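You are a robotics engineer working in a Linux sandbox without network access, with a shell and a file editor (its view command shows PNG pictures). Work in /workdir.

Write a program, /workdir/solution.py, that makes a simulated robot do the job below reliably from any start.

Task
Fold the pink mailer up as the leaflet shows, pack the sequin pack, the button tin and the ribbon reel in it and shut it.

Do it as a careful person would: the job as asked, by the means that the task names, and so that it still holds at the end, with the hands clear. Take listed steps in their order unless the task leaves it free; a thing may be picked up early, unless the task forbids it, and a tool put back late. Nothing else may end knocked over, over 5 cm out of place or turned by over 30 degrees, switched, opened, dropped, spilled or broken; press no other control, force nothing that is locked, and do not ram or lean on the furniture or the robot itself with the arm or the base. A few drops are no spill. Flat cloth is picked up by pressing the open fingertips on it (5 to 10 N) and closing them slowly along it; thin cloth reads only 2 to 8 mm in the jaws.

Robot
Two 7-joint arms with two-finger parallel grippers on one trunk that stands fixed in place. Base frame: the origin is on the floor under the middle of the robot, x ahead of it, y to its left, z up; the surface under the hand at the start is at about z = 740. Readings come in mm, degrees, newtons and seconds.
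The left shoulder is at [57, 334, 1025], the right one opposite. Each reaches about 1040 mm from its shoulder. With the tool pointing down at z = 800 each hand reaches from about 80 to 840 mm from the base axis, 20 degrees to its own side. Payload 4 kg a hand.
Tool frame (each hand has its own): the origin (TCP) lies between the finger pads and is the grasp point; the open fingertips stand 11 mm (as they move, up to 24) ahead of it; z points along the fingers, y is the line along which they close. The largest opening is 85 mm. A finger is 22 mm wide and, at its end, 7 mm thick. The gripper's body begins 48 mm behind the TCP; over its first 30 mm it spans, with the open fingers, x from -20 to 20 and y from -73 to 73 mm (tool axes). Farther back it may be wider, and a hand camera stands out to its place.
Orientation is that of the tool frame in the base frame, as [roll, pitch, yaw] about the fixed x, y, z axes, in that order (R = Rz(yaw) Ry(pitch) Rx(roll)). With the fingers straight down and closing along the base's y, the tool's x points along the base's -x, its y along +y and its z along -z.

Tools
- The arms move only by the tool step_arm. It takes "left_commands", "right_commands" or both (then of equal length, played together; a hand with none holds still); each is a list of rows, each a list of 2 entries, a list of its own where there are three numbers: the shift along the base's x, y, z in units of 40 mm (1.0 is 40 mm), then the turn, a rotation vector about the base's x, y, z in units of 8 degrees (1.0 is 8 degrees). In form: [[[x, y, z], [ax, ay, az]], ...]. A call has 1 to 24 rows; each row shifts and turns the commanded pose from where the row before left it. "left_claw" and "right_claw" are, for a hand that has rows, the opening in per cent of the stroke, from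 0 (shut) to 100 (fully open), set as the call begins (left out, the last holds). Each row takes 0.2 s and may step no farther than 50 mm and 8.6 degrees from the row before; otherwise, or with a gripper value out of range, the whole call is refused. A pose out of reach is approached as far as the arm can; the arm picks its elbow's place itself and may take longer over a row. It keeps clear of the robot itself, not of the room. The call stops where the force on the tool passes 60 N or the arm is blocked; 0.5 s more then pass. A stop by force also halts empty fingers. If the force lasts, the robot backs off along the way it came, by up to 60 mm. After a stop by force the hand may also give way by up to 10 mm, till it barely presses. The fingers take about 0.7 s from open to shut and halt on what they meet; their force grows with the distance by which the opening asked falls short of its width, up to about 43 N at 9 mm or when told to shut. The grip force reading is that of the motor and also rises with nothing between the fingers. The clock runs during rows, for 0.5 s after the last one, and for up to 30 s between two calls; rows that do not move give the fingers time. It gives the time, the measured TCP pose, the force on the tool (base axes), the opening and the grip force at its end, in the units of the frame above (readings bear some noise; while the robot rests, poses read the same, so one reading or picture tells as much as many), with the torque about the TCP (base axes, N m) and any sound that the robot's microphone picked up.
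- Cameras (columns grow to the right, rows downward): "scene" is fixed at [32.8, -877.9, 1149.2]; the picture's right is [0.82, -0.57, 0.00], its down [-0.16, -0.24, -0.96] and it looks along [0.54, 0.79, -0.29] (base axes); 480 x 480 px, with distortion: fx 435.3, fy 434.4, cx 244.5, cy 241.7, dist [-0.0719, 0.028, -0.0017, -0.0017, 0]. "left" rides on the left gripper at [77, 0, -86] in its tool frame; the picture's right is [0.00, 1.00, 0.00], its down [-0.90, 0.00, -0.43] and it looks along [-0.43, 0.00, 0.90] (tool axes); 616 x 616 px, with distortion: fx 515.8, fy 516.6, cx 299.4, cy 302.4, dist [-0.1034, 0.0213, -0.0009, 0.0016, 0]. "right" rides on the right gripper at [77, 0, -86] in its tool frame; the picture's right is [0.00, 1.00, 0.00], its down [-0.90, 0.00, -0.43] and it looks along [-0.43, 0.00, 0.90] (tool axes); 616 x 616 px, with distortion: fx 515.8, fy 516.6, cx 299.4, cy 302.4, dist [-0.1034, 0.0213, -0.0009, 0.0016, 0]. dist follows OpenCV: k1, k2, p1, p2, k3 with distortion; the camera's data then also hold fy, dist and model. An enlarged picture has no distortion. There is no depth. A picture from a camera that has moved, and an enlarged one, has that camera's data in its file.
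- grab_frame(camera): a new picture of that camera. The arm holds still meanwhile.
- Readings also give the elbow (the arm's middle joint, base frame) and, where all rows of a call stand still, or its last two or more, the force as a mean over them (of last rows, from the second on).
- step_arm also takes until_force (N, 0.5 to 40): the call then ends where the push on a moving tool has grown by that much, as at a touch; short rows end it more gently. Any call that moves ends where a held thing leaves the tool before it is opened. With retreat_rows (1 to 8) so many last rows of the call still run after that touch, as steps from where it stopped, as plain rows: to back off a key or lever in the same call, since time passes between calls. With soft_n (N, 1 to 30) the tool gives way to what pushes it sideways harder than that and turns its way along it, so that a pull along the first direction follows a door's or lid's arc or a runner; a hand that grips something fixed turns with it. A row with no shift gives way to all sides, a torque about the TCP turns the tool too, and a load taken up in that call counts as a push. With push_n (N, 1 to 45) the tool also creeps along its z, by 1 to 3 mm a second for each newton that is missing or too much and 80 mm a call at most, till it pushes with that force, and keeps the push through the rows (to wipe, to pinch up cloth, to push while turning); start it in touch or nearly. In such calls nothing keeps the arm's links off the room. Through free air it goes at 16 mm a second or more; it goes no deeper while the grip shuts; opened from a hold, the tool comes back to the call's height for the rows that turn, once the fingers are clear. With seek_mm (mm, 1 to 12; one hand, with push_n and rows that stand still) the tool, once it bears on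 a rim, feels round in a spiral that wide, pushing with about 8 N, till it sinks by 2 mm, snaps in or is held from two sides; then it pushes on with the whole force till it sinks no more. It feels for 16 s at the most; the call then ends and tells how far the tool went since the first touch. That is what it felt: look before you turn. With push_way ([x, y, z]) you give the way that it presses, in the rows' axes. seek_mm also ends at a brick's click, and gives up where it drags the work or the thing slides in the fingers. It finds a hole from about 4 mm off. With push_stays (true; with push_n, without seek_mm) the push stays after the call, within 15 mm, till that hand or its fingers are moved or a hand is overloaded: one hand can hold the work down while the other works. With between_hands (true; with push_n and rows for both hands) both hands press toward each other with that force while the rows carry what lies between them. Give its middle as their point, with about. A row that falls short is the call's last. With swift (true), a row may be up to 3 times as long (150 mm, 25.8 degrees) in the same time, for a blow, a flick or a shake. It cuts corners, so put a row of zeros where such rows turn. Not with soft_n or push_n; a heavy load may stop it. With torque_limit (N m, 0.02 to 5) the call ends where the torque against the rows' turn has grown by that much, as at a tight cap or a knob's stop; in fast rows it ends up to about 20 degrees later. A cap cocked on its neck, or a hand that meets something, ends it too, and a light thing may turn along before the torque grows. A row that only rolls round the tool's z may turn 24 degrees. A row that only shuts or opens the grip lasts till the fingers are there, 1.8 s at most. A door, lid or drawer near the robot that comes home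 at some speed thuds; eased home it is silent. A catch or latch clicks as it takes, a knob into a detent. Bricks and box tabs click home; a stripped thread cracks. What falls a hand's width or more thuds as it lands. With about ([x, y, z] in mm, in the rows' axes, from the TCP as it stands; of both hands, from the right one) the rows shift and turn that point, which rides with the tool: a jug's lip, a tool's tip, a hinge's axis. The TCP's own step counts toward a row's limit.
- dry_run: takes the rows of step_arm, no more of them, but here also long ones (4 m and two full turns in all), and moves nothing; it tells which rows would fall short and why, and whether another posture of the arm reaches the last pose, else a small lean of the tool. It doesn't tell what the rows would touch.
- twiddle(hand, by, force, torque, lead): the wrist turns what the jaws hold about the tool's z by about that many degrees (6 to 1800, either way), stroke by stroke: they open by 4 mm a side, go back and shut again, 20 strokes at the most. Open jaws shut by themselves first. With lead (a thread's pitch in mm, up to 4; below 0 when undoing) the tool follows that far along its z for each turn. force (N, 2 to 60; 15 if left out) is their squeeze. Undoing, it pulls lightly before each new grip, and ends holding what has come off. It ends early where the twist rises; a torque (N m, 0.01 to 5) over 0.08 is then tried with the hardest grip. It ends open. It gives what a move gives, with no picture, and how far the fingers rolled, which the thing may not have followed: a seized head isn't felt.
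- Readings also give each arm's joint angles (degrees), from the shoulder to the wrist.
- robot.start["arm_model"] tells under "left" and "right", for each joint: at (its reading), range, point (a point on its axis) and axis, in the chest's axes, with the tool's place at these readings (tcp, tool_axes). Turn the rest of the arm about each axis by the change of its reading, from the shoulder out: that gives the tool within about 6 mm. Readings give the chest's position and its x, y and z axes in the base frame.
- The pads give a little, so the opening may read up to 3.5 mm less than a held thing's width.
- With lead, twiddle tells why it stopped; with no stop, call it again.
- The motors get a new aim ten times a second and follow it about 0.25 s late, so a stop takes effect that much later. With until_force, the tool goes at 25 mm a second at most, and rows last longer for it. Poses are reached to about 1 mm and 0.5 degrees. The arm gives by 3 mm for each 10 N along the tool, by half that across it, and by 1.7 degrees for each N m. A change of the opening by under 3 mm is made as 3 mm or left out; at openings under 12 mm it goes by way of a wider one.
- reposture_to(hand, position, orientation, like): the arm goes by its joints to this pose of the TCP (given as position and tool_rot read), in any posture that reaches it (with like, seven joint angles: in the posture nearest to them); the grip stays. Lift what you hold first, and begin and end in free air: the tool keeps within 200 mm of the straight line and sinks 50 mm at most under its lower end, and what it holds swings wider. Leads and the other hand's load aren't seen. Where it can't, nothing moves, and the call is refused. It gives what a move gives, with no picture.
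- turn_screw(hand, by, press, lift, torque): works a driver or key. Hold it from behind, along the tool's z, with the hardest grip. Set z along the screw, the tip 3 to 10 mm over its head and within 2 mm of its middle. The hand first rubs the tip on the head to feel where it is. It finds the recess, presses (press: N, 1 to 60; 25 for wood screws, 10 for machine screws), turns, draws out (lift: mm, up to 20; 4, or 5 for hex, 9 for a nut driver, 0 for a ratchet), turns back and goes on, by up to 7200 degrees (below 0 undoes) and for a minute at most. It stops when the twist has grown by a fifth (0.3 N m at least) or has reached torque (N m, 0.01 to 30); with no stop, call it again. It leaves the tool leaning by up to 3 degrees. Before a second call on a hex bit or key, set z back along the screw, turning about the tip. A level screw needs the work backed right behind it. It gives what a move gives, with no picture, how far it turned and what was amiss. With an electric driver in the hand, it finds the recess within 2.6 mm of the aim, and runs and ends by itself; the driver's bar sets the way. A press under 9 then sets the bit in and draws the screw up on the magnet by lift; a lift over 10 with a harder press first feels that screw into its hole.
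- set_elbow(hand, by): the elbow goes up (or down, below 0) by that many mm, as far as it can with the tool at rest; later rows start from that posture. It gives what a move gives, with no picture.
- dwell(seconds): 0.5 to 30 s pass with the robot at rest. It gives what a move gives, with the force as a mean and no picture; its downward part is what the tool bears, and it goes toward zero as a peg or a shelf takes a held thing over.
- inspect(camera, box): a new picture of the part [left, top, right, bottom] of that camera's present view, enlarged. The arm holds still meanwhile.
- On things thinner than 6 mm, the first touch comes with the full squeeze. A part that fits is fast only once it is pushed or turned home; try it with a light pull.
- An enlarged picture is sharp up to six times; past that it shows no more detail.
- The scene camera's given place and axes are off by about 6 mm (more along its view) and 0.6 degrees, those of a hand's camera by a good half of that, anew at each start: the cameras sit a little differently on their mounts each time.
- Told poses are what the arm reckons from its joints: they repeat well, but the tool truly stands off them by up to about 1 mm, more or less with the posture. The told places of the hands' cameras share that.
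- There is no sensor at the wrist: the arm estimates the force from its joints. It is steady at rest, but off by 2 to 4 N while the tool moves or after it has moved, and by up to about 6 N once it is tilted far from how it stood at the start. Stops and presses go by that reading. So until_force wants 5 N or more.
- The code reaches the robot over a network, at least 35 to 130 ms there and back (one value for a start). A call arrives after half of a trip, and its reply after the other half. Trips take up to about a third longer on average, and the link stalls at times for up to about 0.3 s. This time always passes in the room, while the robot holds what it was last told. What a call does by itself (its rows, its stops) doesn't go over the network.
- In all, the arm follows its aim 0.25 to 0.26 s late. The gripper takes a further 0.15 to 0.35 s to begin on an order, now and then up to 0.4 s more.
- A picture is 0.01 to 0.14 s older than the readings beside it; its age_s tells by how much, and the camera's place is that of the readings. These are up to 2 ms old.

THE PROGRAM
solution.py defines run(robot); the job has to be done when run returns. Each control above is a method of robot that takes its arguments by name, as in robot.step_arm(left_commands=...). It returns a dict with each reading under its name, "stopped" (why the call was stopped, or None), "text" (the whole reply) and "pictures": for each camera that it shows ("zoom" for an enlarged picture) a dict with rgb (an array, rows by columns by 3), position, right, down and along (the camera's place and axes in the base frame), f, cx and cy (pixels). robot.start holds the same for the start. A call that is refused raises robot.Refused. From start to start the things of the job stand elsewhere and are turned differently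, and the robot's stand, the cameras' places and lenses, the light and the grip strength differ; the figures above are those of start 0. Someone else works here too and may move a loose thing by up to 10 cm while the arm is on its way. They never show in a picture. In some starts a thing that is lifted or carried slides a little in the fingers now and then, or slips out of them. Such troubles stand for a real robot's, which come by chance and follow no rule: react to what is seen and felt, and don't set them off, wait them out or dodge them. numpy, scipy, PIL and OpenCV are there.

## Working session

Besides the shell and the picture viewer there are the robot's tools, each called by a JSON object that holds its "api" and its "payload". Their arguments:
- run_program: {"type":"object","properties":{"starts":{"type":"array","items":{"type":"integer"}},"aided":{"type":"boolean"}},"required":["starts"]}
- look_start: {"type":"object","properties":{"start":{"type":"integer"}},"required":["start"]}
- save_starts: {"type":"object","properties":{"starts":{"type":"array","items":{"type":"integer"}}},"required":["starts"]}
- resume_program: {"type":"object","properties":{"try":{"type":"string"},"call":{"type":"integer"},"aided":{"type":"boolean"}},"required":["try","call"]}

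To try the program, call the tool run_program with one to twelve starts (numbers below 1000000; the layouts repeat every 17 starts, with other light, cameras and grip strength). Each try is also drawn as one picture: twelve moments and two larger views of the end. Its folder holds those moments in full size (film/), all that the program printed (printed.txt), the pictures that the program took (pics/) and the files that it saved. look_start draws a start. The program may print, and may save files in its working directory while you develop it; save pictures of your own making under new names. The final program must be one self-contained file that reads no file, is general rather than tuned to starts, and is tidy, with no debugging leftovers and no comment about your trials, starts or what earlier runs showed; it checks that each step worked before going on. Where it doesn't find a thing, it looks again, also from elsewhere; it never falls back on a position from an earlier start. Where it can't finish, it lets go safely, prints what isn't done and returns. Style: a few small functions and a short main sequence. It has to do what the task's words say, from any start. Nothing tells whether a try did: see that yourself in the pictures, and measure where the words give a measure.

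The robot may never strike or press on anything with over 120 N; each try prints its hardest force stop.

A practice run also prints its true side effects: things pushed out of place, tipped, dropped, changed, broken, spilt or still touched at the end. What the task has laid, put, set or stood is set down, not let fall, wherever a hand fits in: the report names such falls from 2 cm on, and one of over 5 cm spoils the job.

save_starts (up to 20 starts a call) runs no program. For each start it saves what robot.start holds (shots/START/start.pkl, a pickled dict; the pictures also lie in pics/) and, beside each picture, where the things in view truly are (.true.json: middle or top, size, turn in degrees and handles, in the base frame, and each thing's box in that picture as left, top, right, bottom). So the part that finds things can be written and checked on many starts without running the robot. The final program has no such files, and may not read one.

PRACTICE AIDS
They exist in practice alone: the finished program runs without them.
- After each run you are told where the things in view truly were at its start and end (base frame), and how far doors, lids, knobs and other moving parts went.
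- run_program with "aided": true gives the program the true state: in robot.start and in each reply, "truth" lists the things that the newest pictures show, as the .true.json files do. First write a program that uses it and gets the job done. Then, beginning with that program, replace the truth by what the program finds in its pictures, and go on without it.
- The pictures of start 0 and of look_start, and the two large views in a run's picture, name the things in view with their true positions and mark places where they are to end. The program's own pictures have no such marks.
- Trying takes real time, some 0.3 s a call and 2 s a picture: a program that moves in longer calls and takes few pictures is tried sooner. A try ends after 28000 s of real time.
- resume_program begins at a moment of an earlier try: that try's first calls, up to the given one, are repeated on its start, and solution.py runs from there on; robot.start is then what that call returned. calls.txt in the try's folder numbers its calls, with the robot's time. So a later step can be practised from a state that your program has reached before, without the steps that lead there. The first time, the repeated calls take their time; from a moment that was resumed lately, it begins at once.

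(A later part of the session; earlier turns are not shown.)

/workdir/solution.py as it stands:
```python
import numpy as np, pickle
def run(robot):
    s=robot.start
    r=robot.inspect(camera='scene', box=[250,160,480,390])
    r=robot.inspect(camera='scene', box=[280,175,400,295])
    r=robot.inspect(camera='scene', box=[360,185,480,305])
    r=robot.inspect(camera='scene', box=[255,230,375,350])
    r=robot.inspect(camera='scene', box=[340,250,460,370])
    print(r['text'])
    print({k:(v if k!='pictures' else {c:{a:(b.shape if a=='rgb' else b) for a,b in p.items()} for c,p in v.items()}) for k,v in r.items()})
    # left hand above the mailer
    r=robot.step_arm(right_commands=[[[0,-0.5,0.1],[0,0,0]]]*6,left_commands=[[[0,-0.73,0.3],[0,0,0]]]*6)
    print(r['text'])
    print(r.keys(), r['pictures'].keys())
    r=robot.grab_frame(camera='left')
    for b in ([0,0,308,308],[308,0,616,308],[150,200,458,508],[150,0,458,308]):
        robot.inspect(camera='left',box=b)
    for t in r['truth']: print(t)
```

```bash
cd /workdir; ls -R runs/; cat runs/002_start0/calls.txt; head -c 5000 runs/002_start0/printed.txt
```

```text
runs/:
002_start0

runs/002_start0:
calls.txt
film
film.png
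pics
printed.txt
solution.py

runs/002_start0/film:
00_0s.png
01_0s.png
02_0s.png
03_0s.png
04_0s.png
05_0s.png
06_2s.png
07_2s.png
08_2s.png
09_2s.png
10_2s.png
11_2s.png

runs/002_start0/pics:
000_left.json
000_left.png
000_right.json
000_right.png
000_scene.json
000_scene.png
001_zoom.json
001_zoom.png
002_zoom.json
002_zoom.png
003_zoom.json
003_zoom.png
004_zoom.json
004_zoom.png
005_zoom.json
005_zoom.png
007_left.json
007_left.png
008_zoom.json
008_zoom.png
009_zoom.json
009_zoom.png
010_zoom.json
010_zoom.png
011_zoom.json
011_zoom.png
1 0.1 s inspect
2 0.1 s inspect
3 0.2 s inspect
4 0.3 s inspect
5 0.3 s inspect
6 2.1 s step_arm
7 2.2 s grab_frame
8 2.2 s inspect
9 2.3 s inspect
10 2.4 s inspect
11 2.5 s inspect
3.83 times; it has an f, cx and cy of its own
{'stopped': None, 'text': '3.83 times; it has an f, cx and cy of its own', '3.83 times; it has an f, cx and cy of its own': '', 'truth': [{'name': 'pink mailer', 'centre': [502.0, 138.0, 741.0], 'size': [196.0, 118.0, 3.0], 'yaw': -97.0, 'tilt': 0, 'foot_top_z': [740.0, 743.0]}, {'name': 'sequin pack', 'centre': [353.0, 312.0, 748.0], 'size': [75.0, 40.0, 16.0], 'yaw': 96.0, 'tilt': 0, 'foot_top_z': [740.0, 756.0]}, {'name': 'pink mailer inside', 'top': [506.0, 138.0, 743.0], 'size': [152.0, 91.0], 'yaw': -97.0}, {'name': 'button tin', 'centre': [445.0, -260.0, 748.0], 'size': [51.0, 51.0, 17.0], 'yaw': -128.0, 'tilt': 0, 'foot_top_z': [740.0, 757.0]}, {'name': 'ribbon reel', 'centre': [389.0, -141.0, 748.0], 'size': [52.0, 52.0, 17.0], 'yaw': -46.0, 'tilt': 0, 'foot_top_z': [740.0, 757.0]}, {'name': 'pink mailer left wall top', 'centre': [522.0, 302.0, 741.0], 'moves': 'turns', 'axis': [0.99, -0.12, 0.0], 'pivot': [522.0, 298.0, 741.0], 'now': 0.0, 'shut_open': [90.0, 0.0]}, {'name': 'pink mailer left inner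 wall', 'centre': [526.0, 336.0, 741.0], 'handles': [[529.0, 359.0, 741.0]], 'moves': 'turns', 'axis': [0.99, -0.12, 0.0], 'pivot': [522.0, 305.0, 741.0], 'now': 0.0, 'shut_open': [90.0, 0.0]}, {'name': 'pink mailer left outer wall', 'centre': [518.0, 267.0, 741.0], 'moves': 'turns', 'axis': [0.99, -0.12, 0.0], 'pivot': [514.0, 236.0, 741.0], 'now': -0.0, 'shut_open': [90.0, 0.0]}, {'name': 'pink mailer left front ear', 'centre': [428.0, 269.0, 741.0], 'handles': [[435.0, 289.0, 741.0]], 'moves': 'turns', 'axis': [0.99, -0.12, 0.0], 'pivot': [423.0, 243.0, 741.0], 'now': -0.0, 'shut_open': [90.0, 0.0]}, {'name': 'pink mailer left back ear', 'centre': [605.0, 248.0, 741.0], 'handles': [[604.0, 269.0, 741.0]], 'moves': 'turns', 'axis': [0.99, -0.12, 0.0], 'pivot': [604.0, 221.0, 741.0], 'now': 0.0, 'shut_open': [90.0, 0.0]}, {'name': 'pink mailer right inner wall', 'centre': [478.0, -60.0, 741.0], 'handles': [[476.0, -83.0, 741.0]], 'moves': 'turns', 'axis': [-0.99, 0.12, 0.0], 'pivot': [482.0, -29.0, 741.0], 'now': 0.0, 'shut_open': [90.0, 0.0]}, {'name': 'pink mailer front wall', 'centre': [413.0, 149.0, 741.0], 'moves': 'turns', 'axis': [0.12, 0.99, 0.0], 'pivot': [444.0, 145.0, 741.0], 'now': 0.0, 'shut_open': [90.0, 0.0]}, {'name': 'pink mailer right wall top', 'centre': [482.0, -26.0, 741.0], 'moves': 'turns', 'axis': [-0.99, 0.12, 0.0], 'pivot': [483.0, -22.0, 741.0], 'now': 0.0, 'shut_open': [90.0, 0.0]}, {'name': 'pink mailer left lid wing', 'centre': [694.0, 226.0, 741.0], 'handles': [[709.0, 247.0, 741.0]], 'moves': 'turns', 'axis': [0.99, -0.12, 0.0], 'pivot': [689.0, 203.0, 741.0], 'now': 0.0, 'shut_open': [90.0, 0.0]}, {'name': 'pink mailer back wall', 'centre': [592.0, 127.0, 741.0], 'moves': 'turns', 'axis': [-0.12, -0.99, 0.0], 'pivot': [561.0, 131.0, 741.0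], 'now': -0.0, 'shut_open': [90.0, 0.0]}, {'name': 'pink mailer right outer wall', 'centre': [487.0, 9.0, 741.0], 'moves': 'turns', 'axis': [-0.99, 0.12, 0.0], 'pivot': [490.0, 41.0, 741.0], 'now': -0.0, 'shut_open': [90.0, 0.0]}], 'pictures': {'zoom': {'position': array([  32.8, -877.9, 1149.2]), 'right': array([ 0.8241, -0.5665,  0.    ]), 'down': array([-0.1639, -0.2384, -0.9572]), 'along': array([ 0.5423,  0.7888, -0.2893]), 'f': 1668.6, 'cx': -367.8, 'cy': -29.3, 'age_s': 0.061, 'rgb': (480, 480, 3)}}}
time: 2.1
left_position: [516.0, 137.5, 1072.1]
left_tool_rot: [179.9, 0.0, -179.9]
left_force: [-1.0, -1.0, -1.5]
left_moment: [0.26, -0.2, 0.01]
left_gripper_width: 85.0
left_grasp_force: 0.0
left_joint angles: [-7.6, 37.4, -62.6, 67.2, 32.8, 92.9, 132.5]
left_elbow: [308.0, 372.2, 1362.1]
right_position: [449.0, -214.6, 1079.8]
right_tool_rot: [179.8, 0.1, 179.9]
right_force: [0.1, 1.3, 0.1]
right_moment: [-0.27, 0.03, 0.1]
right_gripper_width: 85.0
right_grasp_force: 0.1
right_joint angles: [-0.9, 14.4, -22.6, 84.8, 5.4, 81.8, 158.1]
right_elbow: [162.0, -336.9, 1432.9]
left joints allow a turn about the tool's z of: [60.0, -340.0]
right joints allow a turn about the tool's z of: [350.0, -20.0]
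chest position: [-0.1, 0.1, 1024.9]
chest axes: [[1.0, 0.0, 0.0], [0.0, 1.0, 0.0], [0.0, 0.0, 1.0]]
dict_keys(['stopped', 'text', 'time', 'left_position', 'left_tool_rot', 'left_force', 'left_moment', 'left_gripper_width', 'left_grasp_force', 'left_joint angles', 'left_elbow', 'right_position', 'right_tool_rot', 'right_force', 'right_moment', 'right_gripper_width', 'right_grasp_force', 'right_joint angles', 'right_elbow', "left joints allow a turn about the tool's z of", "right joints allow a turn about the tool's z of", 'chest position', 'chest axes', 'truth', 'pictures']) dict_keys([])
{'name': 'pink mailer', 'centre': [502.0, 138.0, 741.0], 'size': [196.0, 118.0, 3.0], 'yaw': -97.0, 'tilt': 0, 'foot_top_z': [740.0, 743.0]}
{'name': 'sequin pack', 'centre': [353.0, 312.0, 748.0], 'size': [75.0, 40.0, 16.0], 'yaw': 96.0, 'tilt': 0, 'foot_top_z': [740.0, 756.0]}
{'name': 'pink mailer inside', '
```

```bash
cd /workdir; python3 -c "
import cv2,numpy as np
p='runs/002_start0/pics/'
ims=[cv2.resize(cv2.imread(p+f'00{i}_zoom.png'),None,fx=1.5,fy=1.5,interpolation=cv2.INTER_CUBIC) for i in (2,3,4,5)]
cv2.imwrite('dev/a.png',np.vstack([np.hstack(ims[:2]),np.hstack(ims[2:])]))
ims=[cv2.imread(p+f'{i:03d}_zoom.png') for i in (8,9,10,11)]
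cv2.imwrite('dev/b.png',np.vstack([np.hstack(ims[:2]),np.hstack(ims[2:])]))
"
```

```text
(no output)
```

View /workdir/dev/a.png

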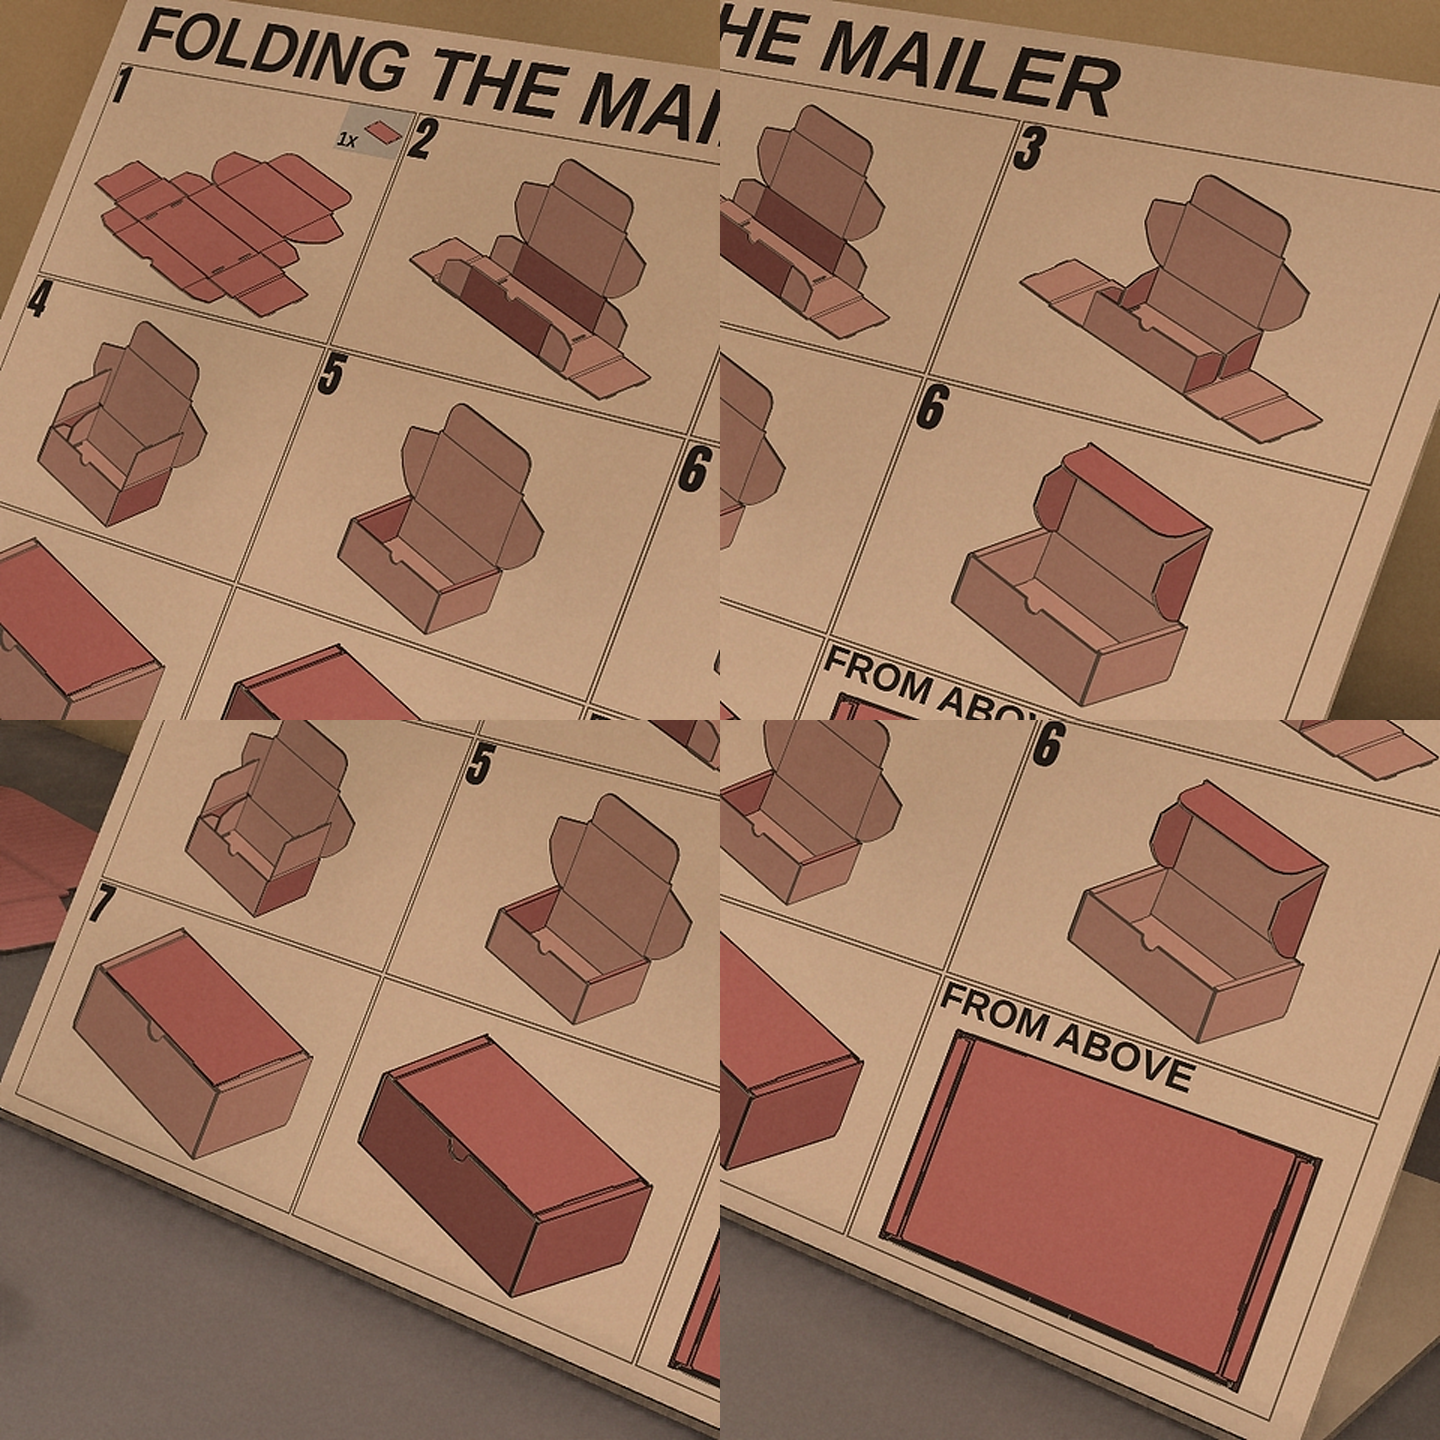

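View /workdir/dev/b.png

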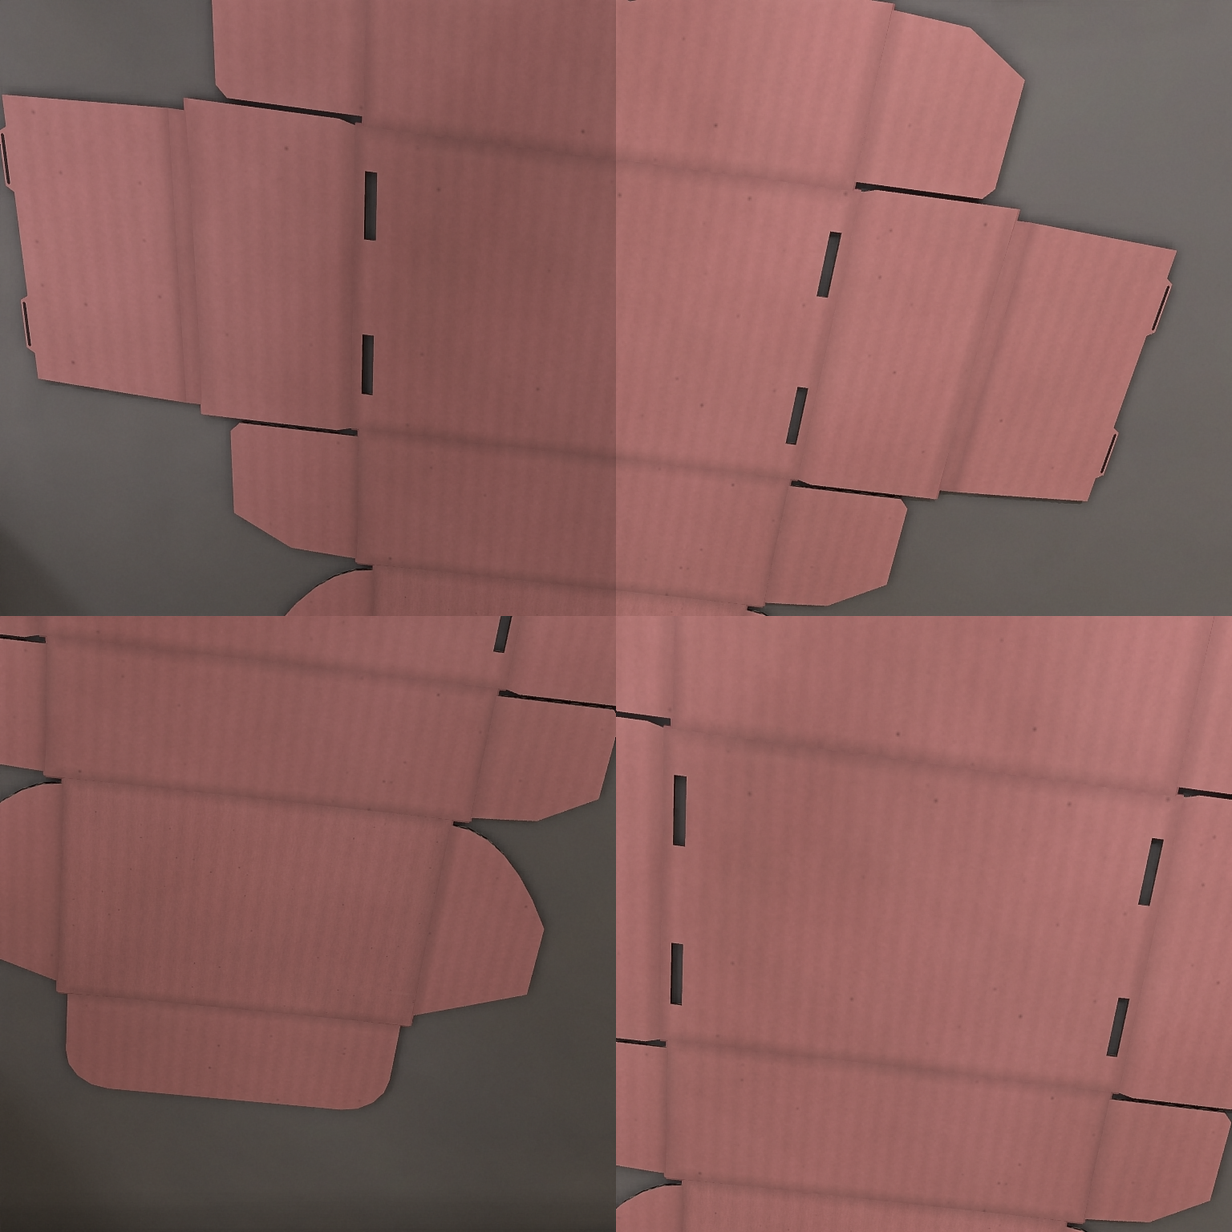

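View /workdir/runs/002_start0/pics/007_left.png

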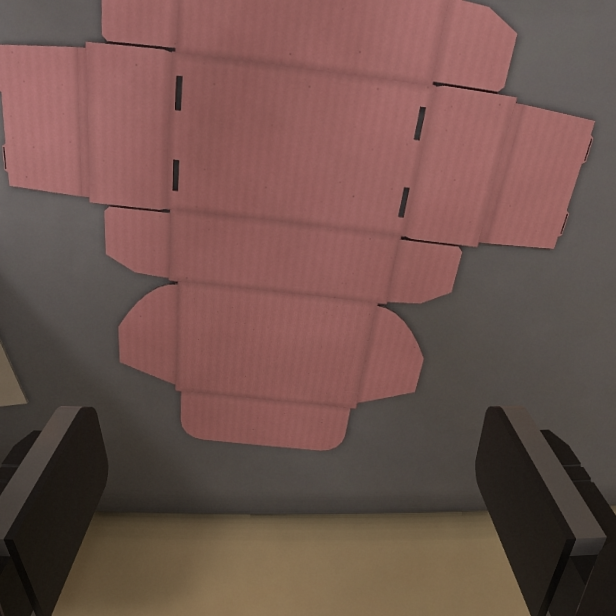

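```bash
cd /workdir; pip list 2>/dev/null; which gcc g++ cc; cat > dev/util.py <<'EOF'
import cv2, json, numpy as np
def loadpic(path):
    d=json.load(open(path.replace('.png','.json')))
    for k in ('position','right','down','along'): d[k]=np.array(d[k],float)
    d['rgb']=cv2.imread(path)[:,:,::-1].copy()
    return d
def project(p,P):
    P=np.asarray(P,float); q=P-p['position']
    z=q@p['along']; x=q@p['right']/z; y=q@p['down']/z
    if 'dist' in p:
        k1,k2,p1,p2,k3=p['dist']; r2=x*x+y*y; g=1+k1*r2+k2*r2*r2
        x,y=x*g+2*p1*x*y+p2*(r2+2*x*x), y*g+p1*(r2+2*y*y)+2*p2*x*y
    return np.stack([p['f']*x+p['cx'],p.get('fy',p['f'])*y+p['cy']],-1)
def rect(p,c,yaw,z,xr,yr,s):
    a=np.radians(yaw); ex=np.array([np.cos(a),np.sin(a),0]); ey=np.array([-np.sin(a),np.cos(a),0])
    X,Y=np.meshgrid(np.arange(xr[0],xr[1],1/s),np.arange(yr[1],yr[0],-1/s))
    P=np.array([c[0],c[1],z])+X[...,None]*ex+Y[...,None]*ey
    uv=project(p,P).astype(np.float32)
    return cv2.remap(p['rgb'],uv[...,0],uv[...,1],cv2.INTER_CUBIC)
EOF
python3 -c "
import sys; sys.path.insert(0,'dev')
from util import *
import json
for i in (0,8,15):
  print(i)
  T={}
  for c in ['scene','left','right']:
        for t in json.load(open(f'shots/{i}/pics/000_{c}.true.json'))['things']: T[t['name']]=t
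  m=T['pink mailer']; a=np.radians(m['yaw']); R=np.array([[np.cos(a),np.sin(a),0],[-np.sin(a),np.cos(a),0],[0,0,1]])
  for n,t in sorted(T.items()):
    if 'pivot' in t: print(n,np.round(R@(np.array(t['pivot'])-m['centre']),1),np.round(R@(np.array(t['centre'])-m['centre']),1),np.round(R@t['axis'],1),[np.round(R@(np.array(h)-m['centre'])) for h in t.get('handles',[])])
p='runs/002_start0/pics/'
out=None
for n in ['007_left','008_zoom','009_zoom','010_zoom','011_zoom']:
    im=rect(loadpic(p+n+'.png'),(502,138),-97,743,(-250,250),(-140,310),3)
    if out is None: out=im
    else:
        m=cv2.erode((im.sum(2)>0).astype(np.uint8),np.ones((7,7)))>0; out[m]=im[m]
out=out.copy()
for x in range(-240,250,20):
    cv2.line(out,((x+250)*3,0),((x+250)*3,12),(255,255,0)); cv2.putText(out,str(x),((x+250)*3-12,25),0,0.35,(255,255,0))
for y in range(-120,310,20):
    cv2.line(out,(0,(310-y)*3),(12,(310-y)*3),(255,255,0)); cv2.putText(out,str(y),(14,(310-y)*3+4),0,0.35,(255,255,0))
cv2.imwrite('dev/a.png',out[:,:,::-1])
"
```

```text
0
pink mailer back wall [-0.2 59.4  0. ] [-0.1 90.7  0. ] [1. 0. 0.] []
pink mailer front wall [  0.1 -58.4   0. ] [ -0.1 -89.7   0. ] [-1. -0.  0.] []
pink mailer left back ear [-94.8  91.1   0. ] [-121.7   88.8    0. ] [-0.  1.  0.] [array([-142.,   85.,    0.])]
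pink mailer left front ear [-94.6 -91.2   0. ] [-121.   -89.4    0. ] [-0.  1.  0.] [array([-142.,  -85.,    0.])]
pink mailer left inner wall [-168.2   -0.5    0. ] [-199.4   -0.3    0. ] [-0.  1.  0.] [array([-223.,   -0.,    0.])]
pink mailer left lid wing [-87.3 177.7   0. ] [-110.7  179.8    0. ] [-0.  1.  0.] [array([-133.,  192.,    0.])]
pink mailer left outer wall [-98.7  -0.    0. ] [-130.     0.2    0. ] [-0.  1.  0.] []
pink mailer left wall top [-161.2    0.4    0. ] [-1.652e+02 -1.000e-01  0.000e+00] [-0.  1.  0.] []
pink mailer right inner wall [168.2   0.5   0. ] [199.4   0.3   0. ] [ 0. -1.  0.] [array([223.,   1.,   0.])]
pink mailer right outer wall [97.7 -0.1  0. ] [129.9   0.8   0. ] [ 0. -1.  0.] []
pink mailer right wall top [161.1   0.6   0. ] [1.652e+02 1.000e-01 0.000e+00] [ 0. -1.  0.] []
8
pink mailer back wall [ 0.3 59.   0. ] [ 0.3 90.6  0. ] [ 1. -0.  0.] []
pink mailer front wall [ -0.3 -59.    0. ] [ -0.1 -89.6   0. ] [-1.  0.  0.] []
pink mailer left back ear [-95.2  91.9   0. ] [-121.1   89.8    0. ] [0. 1. 0.] [array([-142.,   86.,    0.])]
pink mailer left front ear [-95.  -90.5   0. ] [-121.1  -88.5    0. ] [0. 1. 0.] [array([-143.,  -84.,    0.])]
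pink mailer left inner wall [-1.681e+02  1.000e-01  0.000e+00] [-199.5    1.1    0. ] [0. 1. 0.] [array([-223.,    1.,    0.])]
pink mailer left lid wing [-86.7 177.8   0. ] [-110.6  180.4    0. ] [0. 1. 0.] [array([-133.,  193.,    0.])]
pink mailer left outer wall [-98.7   0.8   0. ] [-130.2    0.9    0. ] [0. 1. 0.] []
pink mailer left wall top [-161.8    0.9    0. ] [-164.9    0.5    0. ] [0. 1. 0.] []
pink mailer lid [  0.3 122.2   0. ] [  0.2 179.3   0. ] [ 1. -0.  0.] []
pink mailer tuck flap [1.000e-01 2.363e+02 0.000e+00] [  0.5 264.8   0. ] [ 1. -0.  0.] [array([  0., 285.,   0.])]
15
pink mailer front wall [  0.1 -59.1   0. ] [  0.3 -90.2   0. ] [-1.  0.  0.] []
pink mailer left back ear [-94.6  91.6   0. ] [-120.5   88.8    0. ] [0. 1. 0.] [array([-141.,   85.,    0.])]
pink mailer left front ear [-94.9 -90.8   0. ] [-121.1  -88.7    0. ] [0. 1. 0.] [array([-141.,  -85.,    0.])]
pink mailer left inner wall [-167.4    0.3    0. ] [-198.5    0.2    0. ] [0. 1. 0.] [array([-223.,    0.,    0.])]
pink mailer left lid wing [-86.6 177.4   0. ] [-109.8  179.8    0. ] [0. 1. 0.] [array([-133.,  192.,    0.])]
pink mailer left outer wall [-98.2   0.1   0. ] [-129.3   -0.     0. ] [0. 1. 0.] []
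pink mailer left wall top [-161.4   -0.3    0. ] [-164.4    0.5    0. ] [0. 1. 0.] []
pink mailer right front ear [ 94.6 -91.6   0. ] [121.6 -89.7   0. ] [-0. -1.  0.] [array([142., -85.,   0.])]
pink mailer right inner wall [168.4  -0.3   0. ] [ 1.995e+02 -1.000e-01  0.000e+00] [-0. -1.  0.] [array([223.,  -0.,   0.])]
pink mailer right outer wall [98.2 -0.1  0. ] [1.303e+02 1.000e-01 0.000e+00] [-0. -1.  0.] []
pink mailer right wall top [161.4  -0.7   0. ] [165.4  -0.5   0. ] [-0. -1.  0.] []which: no gcc in (/usr/local/sbin:/usr/local/bin:/usr/sbin:/usr/bin:/sbin:/bin)
which: no g++ in (/usr/local/sbin:/usr/local/bin:/usr/sbin:/usr/bin:/sbin:/bin)
which: no cc in (/usr/local/sbin:/usr/local/bin:/usr/sbin:/usr/bin:/sbin:/bin)
```

View /workdir/dev/a.png

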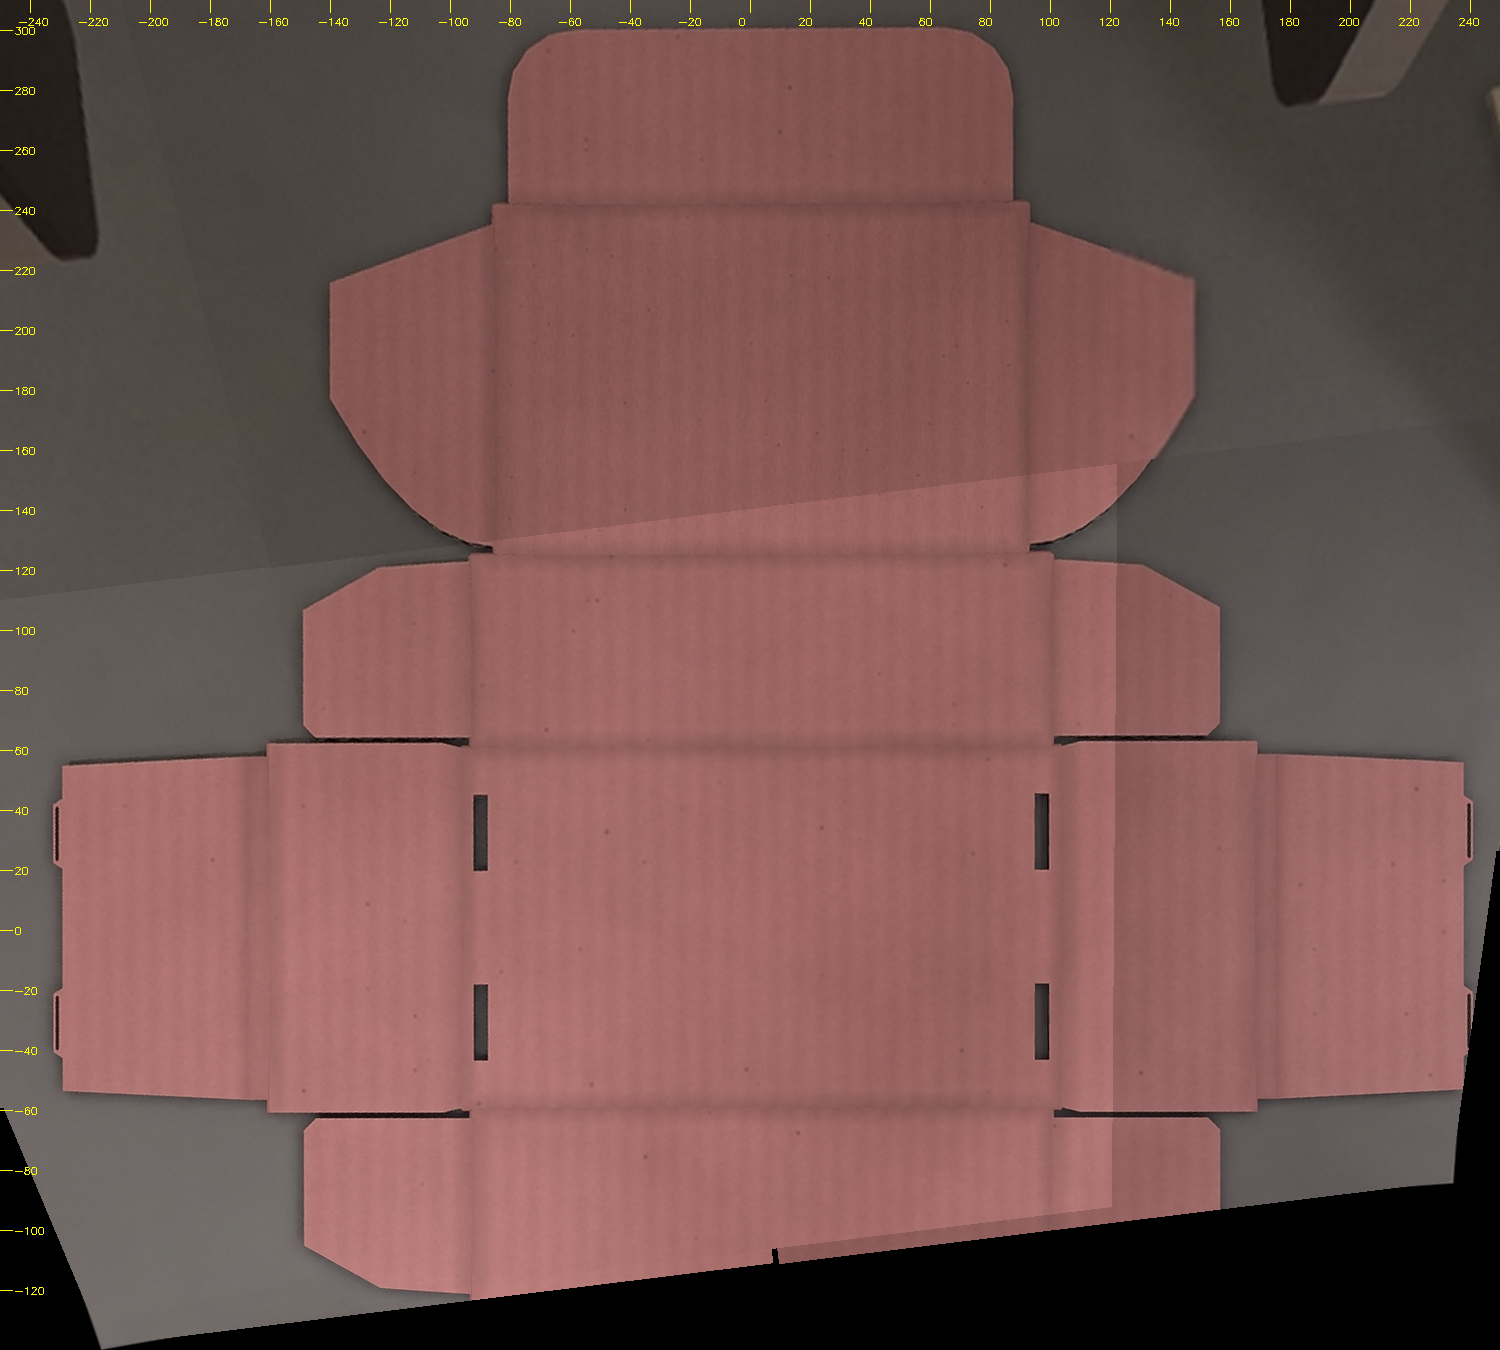

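```bash
cd /workdir; cat > dev/lib0.py <<'EOF'
import numpy as np, cv2, pickle
from scipy.spatial.transform import Rotation as Rot
H=('left','right')
def Rz(a): return Rot.from_euler('z',a,degrees=True).as_matrix()
def Ry(a): return Rot.from_euler('y',a,degrees=True).as_matrix()
def Rx(a): return Rot.from_euler('x',a,degrees=True).as_matrix()
DOWN=np.diag([-1.,1,-1])
class Arms:
    def __init__(s,robot):
        s.robot=robot; s.r=robot.start; s.cmd={h:s.pose(h) for h in H}
    def pose(s,h):
        return np.array(s.r[h+'_position'],float), Rot.from_euler('xyz',s.r[h+'_tool_rot'],degrees=True).as_matrix()
    def show(s,tag=''):
        r=s.r
        print(tag,'t',r['time'],r['stopped'] or '',*[f"| {h[0]} {r[h+'_position']} {r[h+'_tool_rot']} F{r[h+'_force']} w{r[h+'_gripper_width']}" for h in H], [l for l in r['text'].split('\n') if 'sound' in l or 'heard' in l])
    def go(s,left=None,right=None,mm=45,deg=8,n=1,show=True,**kw):
        T={h:t for h,t in (('left',left),('right',right)) if t is not None}
        d={}
        for h,(p,R) in T.items():
            p0,R0=s.cmd[h]; dp=np.array(p,float)-p0; dr=Rot.from_matrix(R@R0.T).as_rotvec(degrees=True)
            d[h]=(dp,dr); n=max(n,int(np.ceil(max(np.linalg.norm(dp)/mm,np.linalg.norm(dr)/deg))))
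        left_n=n
        while left_n>0:
            k=min(24,left_n); left_n-=k
            s.r=s.robot.step_arm(**{h+'_commands':[[list(dp/n/40),list(dr/n/8)]]*k for h,(dp,dr) in d.items()},**kw)
            if s.r['stopped']: break
        for h,(p,R) in T.items():
            s.cmd[h]=s.pose(h) if s.r['stopped'] else (np.array(p,float),R)
        if show: s.show()
        return s.r
def project(p,P):
    P=np.asarray(P,float); q=P-p['position']
    z=q@p['along']; x=q@p['right']/z; y=q@p['down']/z
    if 'dist' in p:
        k1,k2,p1,p2,k3=p['dist']; r2=x*x+y*y; g=1+k1*r2+k2*r2*r2
        x,y=x*g+2*p1*x*y+p2*(r2+2*x*x), y*g+p1*(r2+2*y*y)+2*p2*x*y
    return np.stack([p['f']*x+p['cx'],p.get('fy',p['f'])*y+p['cy']],-1)
def zoom(robot,P,half,cam='scene'):
    p=robot.start['pictures'][cam]; c=project(p,P); h=half*p['f']/((np.array(P)-p['position'])@p['along'])
    h=max(h,40); c=np.clip(c,h,480-h)
    return robot.inspect(camera=cam,box=[int(c[0]-h),int(c[1]-h),int(c[0]+h),int(c[1]+h)])
EOF
cat dev/lib0.py > solution.py; cat >> solution.py <<'EOF'
def run(robot):
    A=Arms(robot)
    cam=robot.start['pictures']['scene']
    P=np.array([380,-420,900.])
    az=np.degrees(np.arctan2(*(P-cam['position'])[[1,0]]))
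    print(az)
    A.go(right=(P,Rz(az)@DOWN))
    zoom(robot,P+[0,0,70],130)
    A.go(right=(P,Rz(az)@DOWN),right_claw=0,n=4)
    zoom(robot,P+[0,0,70],130)
    zoom(robot,P+[0,0,20],60)
    robot.grab_frame(camera='right')
    A.go(right=(P,Rz(az+90)@DOWN))
    zoom(robot,P+[0,0,70],130)
    zoom(robot,P+[0,0,20],60)
    print(A.r['text'])
    A.go(right=(P,Rz(az)@DOWN),right_claw=40)
    zoom(robot,P+[0,0,20],60)
    A.go(right=([380,-420,780],Rz(0)@DOWN),right_claw=0)
    A.go(right=([380,-420,750],Rz(0)@DOWN),until_force=6,mm=3)
    print(A.r['text'])
    for k in range(3):
        A.r=robot.step_arm(right_commands=[[[0,0,0],[0,0,0]]]*2); A.show('zero')
    for k in range(3):
        A.r=robot.step_arm(right_commands=[[[0,0,-1.5/40],[0,0,0]]]); A.show('down 1.5')
    for k in range(3):
        A.r=robot.step_arm(right_commands=[[[0,0,0],[0,0,0]]]*2); A.show('zero')
    for k in range(3):
        A.r=robot.step_arm(right_commands=[[[3/40,0,0],[0,0,0]]]); A.show('x 3')
    for k in range(5):
        A.r=robot.step_arm(right_commands=[[[0,0,1.5/40],[0,0,0]]]); A.show('up 1.5')
    A.r=robot.step_arm(right_commands=[[[0,0,1],[0,0,0]]]); A.show('up')
EOF
```

```text
(no output)
```

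{"api": "run_program", "payload": {"starts": [0]}}

```text
start 0: the program ran to its end; ended at 29 s after 31 calls; force stops 0; side effects: none; picture: runs/003_start0/film.png
truly, at the start (base frame, mm): pink mailer middle [502.0, 138.0, 741.0], turned -97.0 degrees; sequin pack middle [353.0, 312.0, 748.0], turned 96.0 degrees; pink mailer inside top [506.0, 138.0, 743.0], turned -97.0 degrees; button tin middle [445.0, -260.0, 748.0], turned -128.0 degrees; ribbon reel middle [389.0, -141.0, 748.0], turned -46.0 degrees; pink mailer left wall top middle [522.0, 302.0, 741.0], turned to 0.0 degrees (shut 90.0, open 0.0); pink mailer left inner wall middle [526.0, 336.0, 741.0], turned to 0.0 degrees (shut 90.0, open 0.0); pink mailer left outer wall middle [518.0, 267.0, 741.0], turned to -0.0 degrees (shut 90.0, open 0.0); pink mailer left front ear middle [428.0, 269.0, 741.0], turned to -0.0 degrees (shut 90.0, open 0.0); pink mailer left back ear middle [605.0, 248.0, 741.0], turned to 0.0 degrees (shut 90.0, open 0.0); pink mailer right inner wall middle [478.0, -60.0, 741.0], turned to 0.0 degrees (shut 90.0, open 0.0); pink mailer right wall top middle [482.0, -26.0, 741.0], turned to 0.0 degrees (shut 90.0, open 0.0); pink mailer front wall middle [413.0, 149.0, 741.0], turned to 0.0 degrees (shut 90.0, open 0.0); pink mailer left lid wing middle [694.0, 226.0, 741.0], turned to 0.0 degrees (shut 90.0, open 0.0); pink mailer back wall middle [592.0, 127.0, 741.0], turned to -0.0 degrees (shut 90.0, open 0.0); pink mailer right outer wall middle [487.0, 9.0, 741.0], turned to -0.0 degrees (shut 90.0, open 0.0)
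truly, at the end (base frame, mm): pink mailer middle [502.0, 138.0, 741.0], turned -97.0 degrees; sequin pack middle [353.0, 312.0, 748.0], turned 96.0 degrees; pink mailer inside top [506.0, 138.0, 743.0], turned -97.0 degrees; button tin middle [445.0, -260.0, 748.0], turned -128.0 degrees; ribbon reel middle [389.0, -141.0, 748.0], turned -46.0 degrees; pink mailer left wall top middle [522.0, 302.0, 741.0], turned to 0.0 degrees (shut 90.0, open 0.0); pink mailer left inner wall middle [526.0, 336.0, 741.0], turned to 0.0 degrees (shut 90.0, open 0.0); pink mailer left outer wall middle [518.0, 267.0, 741.0], turned to -0.0 degrees (shut 90.0, open 0.0); pink mailer left front ear middle [428.0, 269.0, 741.0], turned to -0.0 degrees (shut 90.0, open 0.0); pink mailer left back ear middle [605.0, 248.0, 741.0], turned to 0.0 degrees (shut 90.0, open 0.0); leaflet middle [679.0, -352.0, 873.0], turned -82.0 degrees; pink mailer front wall middle [413.0, 149.0, 741.0], turned to 0.0 degrees (shut 90.0, open 0.0); pink mailer left lid wing middle [694.0, 226.0, 741.0], turned to 0.0 degrees (shut 90.0, open 0.0); pink mailer back wall middle [592.0, 127.0, 741.0], turned to -0.0 degrees (shut 90.0, open 0.0); pink mailer lid middle [680.0, 117.0, 741.0], turned to -0.0 degrees (shut 90.0, open 0.0); pink mailer right inner wall middle [478.0, -60.0, 741.0], turned to 0.0 degrees (shut 90.0, open 0.0)
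truly, parts that move: pink mailer left wall top turns from 90 (shut) to 0 (open) degrees: 0 at the start, 0 to 0 on the way, 0 at the end; pink mailer left inner wall turns from 90 (shut) to 0 (open) degrees: 0 at the start, 0 to 0 on the way, 0 at the end; pink mailer left outer wall turns from 90 (shut) to 0 (open) degrees: -0 at the start, -0 to -0 on the way, -0 at the end; pink mailer left front ear turns from 90 (shut) to 0 (open) degrees: -0 at the start, -0 to -0 on the way, -0 at the end; pink mailer left back ear turns from 90 (shut) to 0 (open) degrees: 0 at the start, 0 to 0 on the way, 0 at the end; pink mailer right inner wall turns from 90 (shut) to 0 (open) degrees: 0 at the start, 0 to 0 on the way, 0 at the end; pink mailer right wall top turns from 90 (shut) to 0 (open) degrees: 0 at the start, 0 to 0 on the way, 0 at the end; pink mailer front wall turns from 90 (shut) to 0 (open) degrees: 0 at the start, 0 to 0 on the way, 0 at the end
-179.7, 0.0, 103.7] F[0.1, -0.4, 0.3] w0.0 []
down 1.5 t 18.0  | l [516.0, 313.1, 999.8] [180.0, 0.1, -180.0] F[0.0, -2.5, -0.9] w85.0 | r [378.7, -418.0, 764.3] [-179.7, 0.0, 103.7] F[-0.3, -0.6, 2.8] w0.0 []
down 1.5 t 18.8  | l [516.0, 313.2, 999.8] [-179.9, 0.1, -180.0] F[0.0, -2.5, -1.1] w85.0 | r [378.7, -417.9, 764.3] [-179.7, 0.1, 103.7] F[-1.5, -0.6, 8.2] w0.0 []
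down 1.5 t 19.5  | l [515.9, 313.2, 999.8] [-179.9, 0.1, -180.0] F[-0.2, -2.5, -1.0] w85.0 | r [378.7, -417.9, 764.3] [-179.7, 0.1, 103.7] F[-1.9, -0.5, 10.5] w0.0 []
zero t 20.5  | l [515.9, 313.2, 999.8] [-179.9, 0.1, -180.0] F[0.0, -2.5, -0.9] w85.0 | r [378.7, -417.9, 764.3] [-179.7, 0.1, 103.7] F[-1.7, -0.8, 10.3] w0.0 []
zero t 21.4  | l [515.9, 313.2, 999.8] [-179.9, 0.1, -180.0] F[-0.1, -2.5, -1.0] w85.0 | r [378.7, -417.9, 764.3] [-179.7, 0.1, 103.7] F[-2.0, -0.7, 10.5] w0.0 []
zero t 22.4  | l [515.9, 313.2, 999.8] [-179.9, 0.1, -180.0] F[0.0, -2.4, -1.0] w85.0 | r [378.7, -417.9, 764.3] [-179.7, 0.1, 103.7] F[-1.8, -0.6, 10.4] w0.0 []
x 3 t 23.2  | l [515.8, 313.3, 999.9] [-179.9, 0.1, -180.0] F[-0.3, -2.3, -1.0] w85.0 | r [378.9, -418.0, 764.3] [-179.4, -0.1, 103.8] F[-7.1, -1.0, 13.9] w0.0 []
x 3 t 24.0  | l [515.8, 313.2, 999.9] [-179.9, 0.1, -180.0] F[-0.1, -1.9, -0.6] w85.0 | r [380.9, -418.2, 764.4] [-179.3, -0.1, 103.7] F[-7.9, -0.1, 13.9] w0.0 []
x 3 t 24.8  | l [515.8, 313.3, 999.9] [-179.9, 0.1, -180.0] F[0.0, -1.7, -0.6] w85.0 | r [384.1, -418.2, 764.1] [-179.3, -0.1, 103.7] F[-8.5, -0.7, 14.3] w0.0 []
up 1.5 t 25.6  | l [515.9, 313.2, 999.9] [-179.9, 0.1, -180.0] F[-0.1, -1.9, -0.6] w85.0 | r [385.3, -418.5, 764.5] [-179.4, -0.2, 103.7] F[-5.9, -0.2, 8.6] w0.0 []
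up 1.5 t 26.3  | l [515.9, 313.2, 999.8] [180.0, 0.1, -180.0] F[-0.1, -1.8, -0.7] w85.0 | r [385.8, -418.3, 764.5] [-179.5, -0.1, 103.7] F[-4.2, -0.7, 5.4] w0.0 []
up 1.5 t 27.1  | l [516.1, 313.1, 999.8] [180.0, 0.1, -180.0] F[-0.1, -1.8, -0.6] w85.0 | r [387.2, -418.1, 764.3] [-179.7, -0.3, 103.7] F[-0.5, -1.1, -0.2] w0.0 []
up 1.5 t 27.9  | l [516.1, 313.1, 999.8] [180.0, 0.1, -180.0] F[-0.1, -1.9, -0.6] w85.0 | r [387.1, -418.2, 765.4] [-179.8, -0.3, 103.7] F[-1.0, -0.4, -0.6] w0.0 []
up 1.5 t 28.6  | l [516.1, 313.1, 999.8] [180.0, 0.1, -180.0] F[-0.1, -1.9, -0.6] w85.0 | r [387.0, -417.8, 766.9] [-179.8, -0.3, 103.7] F[-1.0, -0.8, -0.3] w0.0 []
up t 29.4  | l [516.1, 313.1, 999.8] [180.0, 0.1, -180.0] F[1.8, -1.0, -0.8] w85.0 | r [387.5, -417.6, 807.2] [-179.9, -0.2, 103.7] F[-0.4, -0.8, 1.0] w0.0 []
```

```bash
cd /workdir; cut -c1-260 runs/003_start0/printed.txt | sed 's/| l [^|]*|/|/' | head -60; ls runs/003_start0/pics/*.png; python3 -c "
import cv2,numpy as np,glob
fs=sorted(glob.glob('runs/003_start0/pics/*zoom.png'))
ims=[cv2.imread(f) for f in fs]
cv2.imwrite('dev/a.png',np.vstack([np.hstack(ims[:3]),np.hstack(ims[3:])]))
"
```

```text
52.82898920313639
 t 3.1  | r [380.1, -420.1, 900.5] [-179.9, 0.0, -127.4] F[-0.8, 0.6, 0.0] w85.0 []
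 t 5.6  | r [379.6, -419.5, 900.4] [-179.9, -0.2, -127.3] F[-0.9, 0.4, -0.2] w0.0 []
 t 7.1  | r [378.4, -417.5, 899.7] [-179.7, -0.1, -113.4] F[0.9, -0.6, 0.0] w0.0 []
time: 7.1
left_position: [516.1, 313.2, 999.8]
left_tool_rot: [180.0, 0.1, -180.0]
left_force: [0.3, -2.0, -0.8]
left_moment: [0.19, 0.03, -0.04]
left_gripper_width: 85.0
left_grasp_force: 0.1
left_joint angles: [-36.1, 37.6, -67.0, 85.7, 34.8, 79.6, 147.2]
left_elbow: [257.9, 485.8, 1362.2]
right_position: [378.4, -417.5, 899.7]
right_tool_rot: [-179.7, -0.1, -113.4]
right_force: [0.9, -0.6, 0.0]
right_moment: [0.13, 0.09, 0.1]
right_gripper_width: 0.0
right_grasp_force: 33.0
right_joint angles: [-54.4, 85.9, -124.4, 119.1, 68.1, 117.3, 175.3]
right_elbow: [292.1, -680.0, 1059.9]
right hand out of reach, approached as far as the arm can: row 3 (row 3: joint 6, 7 at its end (1 is at the shoulder); short by 1.0 mm and 7.0 degrees)
right joints allow a turn about the tool's z of: [360.0, 0.0]
chest position: [-0.1, 0.1, 1024.9]
chest axes: [[1.0, 0.0, 0.0], [0.0, 1.0, 0.0], [0.0, 0.0, 1.0]]
 t 10.2  | r [378.3, -417.8, 900.1] [-179.9, 0.1, 156.4] F[-0.6, -1.7, -0.9] w33.9 []
 t 12.2  | r [378.5, -417.2, 780.3] [-179.6, 0.0, 103.5] F[0.3, 0.2, 0.3] w0.0 []
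 t 14.3 stopped in row 8 (right hand): the force on the tool changed by as much as was asked; the commanded pose now lies on the row's line, as far along as the tool got | r [378.5, -417.8
time: 14.3
left_position: [516.1, 313.1, 999.8]
left_tool_rot: [180.0, 0.1, -180.0]
left_force: [0.0, -2.6, -1.0]
left_moment: [0.24, -0.03, -0.05]
left_gripper_width: 85.0
left_grasp_force: 0.0
left_joint angles: [-36.1, 37.6, -67.0, 85.7, 34.8, 79.6, 147.2]
left_elbow: [257.9, 485.8, 1362.2]
right_position: [378.5, -417.8, 764.4]
right_tool_rot: [-179.6, 0.0, 103.7]
right_force: [-0.6, -0.5, 1.1]
right_moment: [0.16, -0.24, 0.21]
right_gripper_width: 0.0
right_grasp_force: 34.9
right_joint angles: [-61.1, 68.6, -78.3, 126.5, 78.5, 68.6, 42.8]
right_elbow: [239.0, -676.0, 1184.0]
right joints allow a turn about the tool's z of: [360.0, -130.0]
chest position: [-0.1, 0.1, 1024.9]
chest axes: [[1.0, 0.0, 0.0], [0.0, 1.0, 0.0], [0.0, 0.0, 1.0]]
stopped in row 8 (right hand): the force on the tool changed by as much as was asked; the commanded pose now lies on the row's line, as far along as the tool got
zero t 15.3  | r [378.7, -417.9, 764.4] [-179.7, 0.0, 103.7] F[-0.1, -0.3, 0.6] w0.0 []
zero t 16.3  | r [378.7, -418.0, 764.4] [-179.7, 0.0, 103.7] F[-0.1, -0.4, 0.2] w0.0 []
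zero t 17.2  | r [378.7, -418.0, 764.4] [-179.7, 0.0, 103.7] F[0.1, -0.4, 0.3] w0.0 []
down 1.5 t 18.0  | r [378.7, -418.0, 764.3] [-179.7, 0.0, 103.7] F[-0.3, -0.6, 2.8] w0.0 []
down 1.5 t 18.8  | r [378.7, -417.9, 764.3] [-179.7, 0.1, 103.7] F[-1.5, -0.6, 8.2] w0.0 []
down 1.5 t 19.5  | r [378.7, -417.9, 764.3] [-179.7, 0.1, 103.7] F[-1.9, -0.5, 10.5] w0.0 []
zero t 20.5  | r [378.7, -417.9, 764.3] [-179.7, 0.1, 103.7] F[-1.7, -0.8, 10.3] w0.0 []
zero t 21.4  | r [378.7, -417.9, 764.3] [-179.7, 0.1, 103.7] F[-2.0, -0.7, 10.5] w0.0 []
zero t 22.4  | r [378.7, -417.9, 764.3] [-179.7, 0.1, 103.7] F[-1.8, -0.6, 10.4] w0.0 []
x 3 t 23.2  | r [378.9, -418.0, 764.3] [-179.4, -0.1, 103.8] F[-7.1, -1.0, 13.9] w0.0 []
x 3 t 24.0  | r [380.9, -418.2, 764.4] [-179.3, -0.1, 103.7] F[-7.9, -0.1, 13.9] w0.0 []
runs/003_start0/pics/000_left.png
runs/003_start0/pics/000_right.png
runs/003_start0/pics/000_scene.png
runs/003_start0/pics/002_zoom.png
runs/003_start0/pics/005_zoom.png
runs/003_start0/pics/006_zoom.png
runs/003_start0/pics/007_right.png
runs/003_start0/pics/009_zoom.png
runs/003_start0/pics/010_zoom.png
runs/003_start0/pics/012_zoom.png
```

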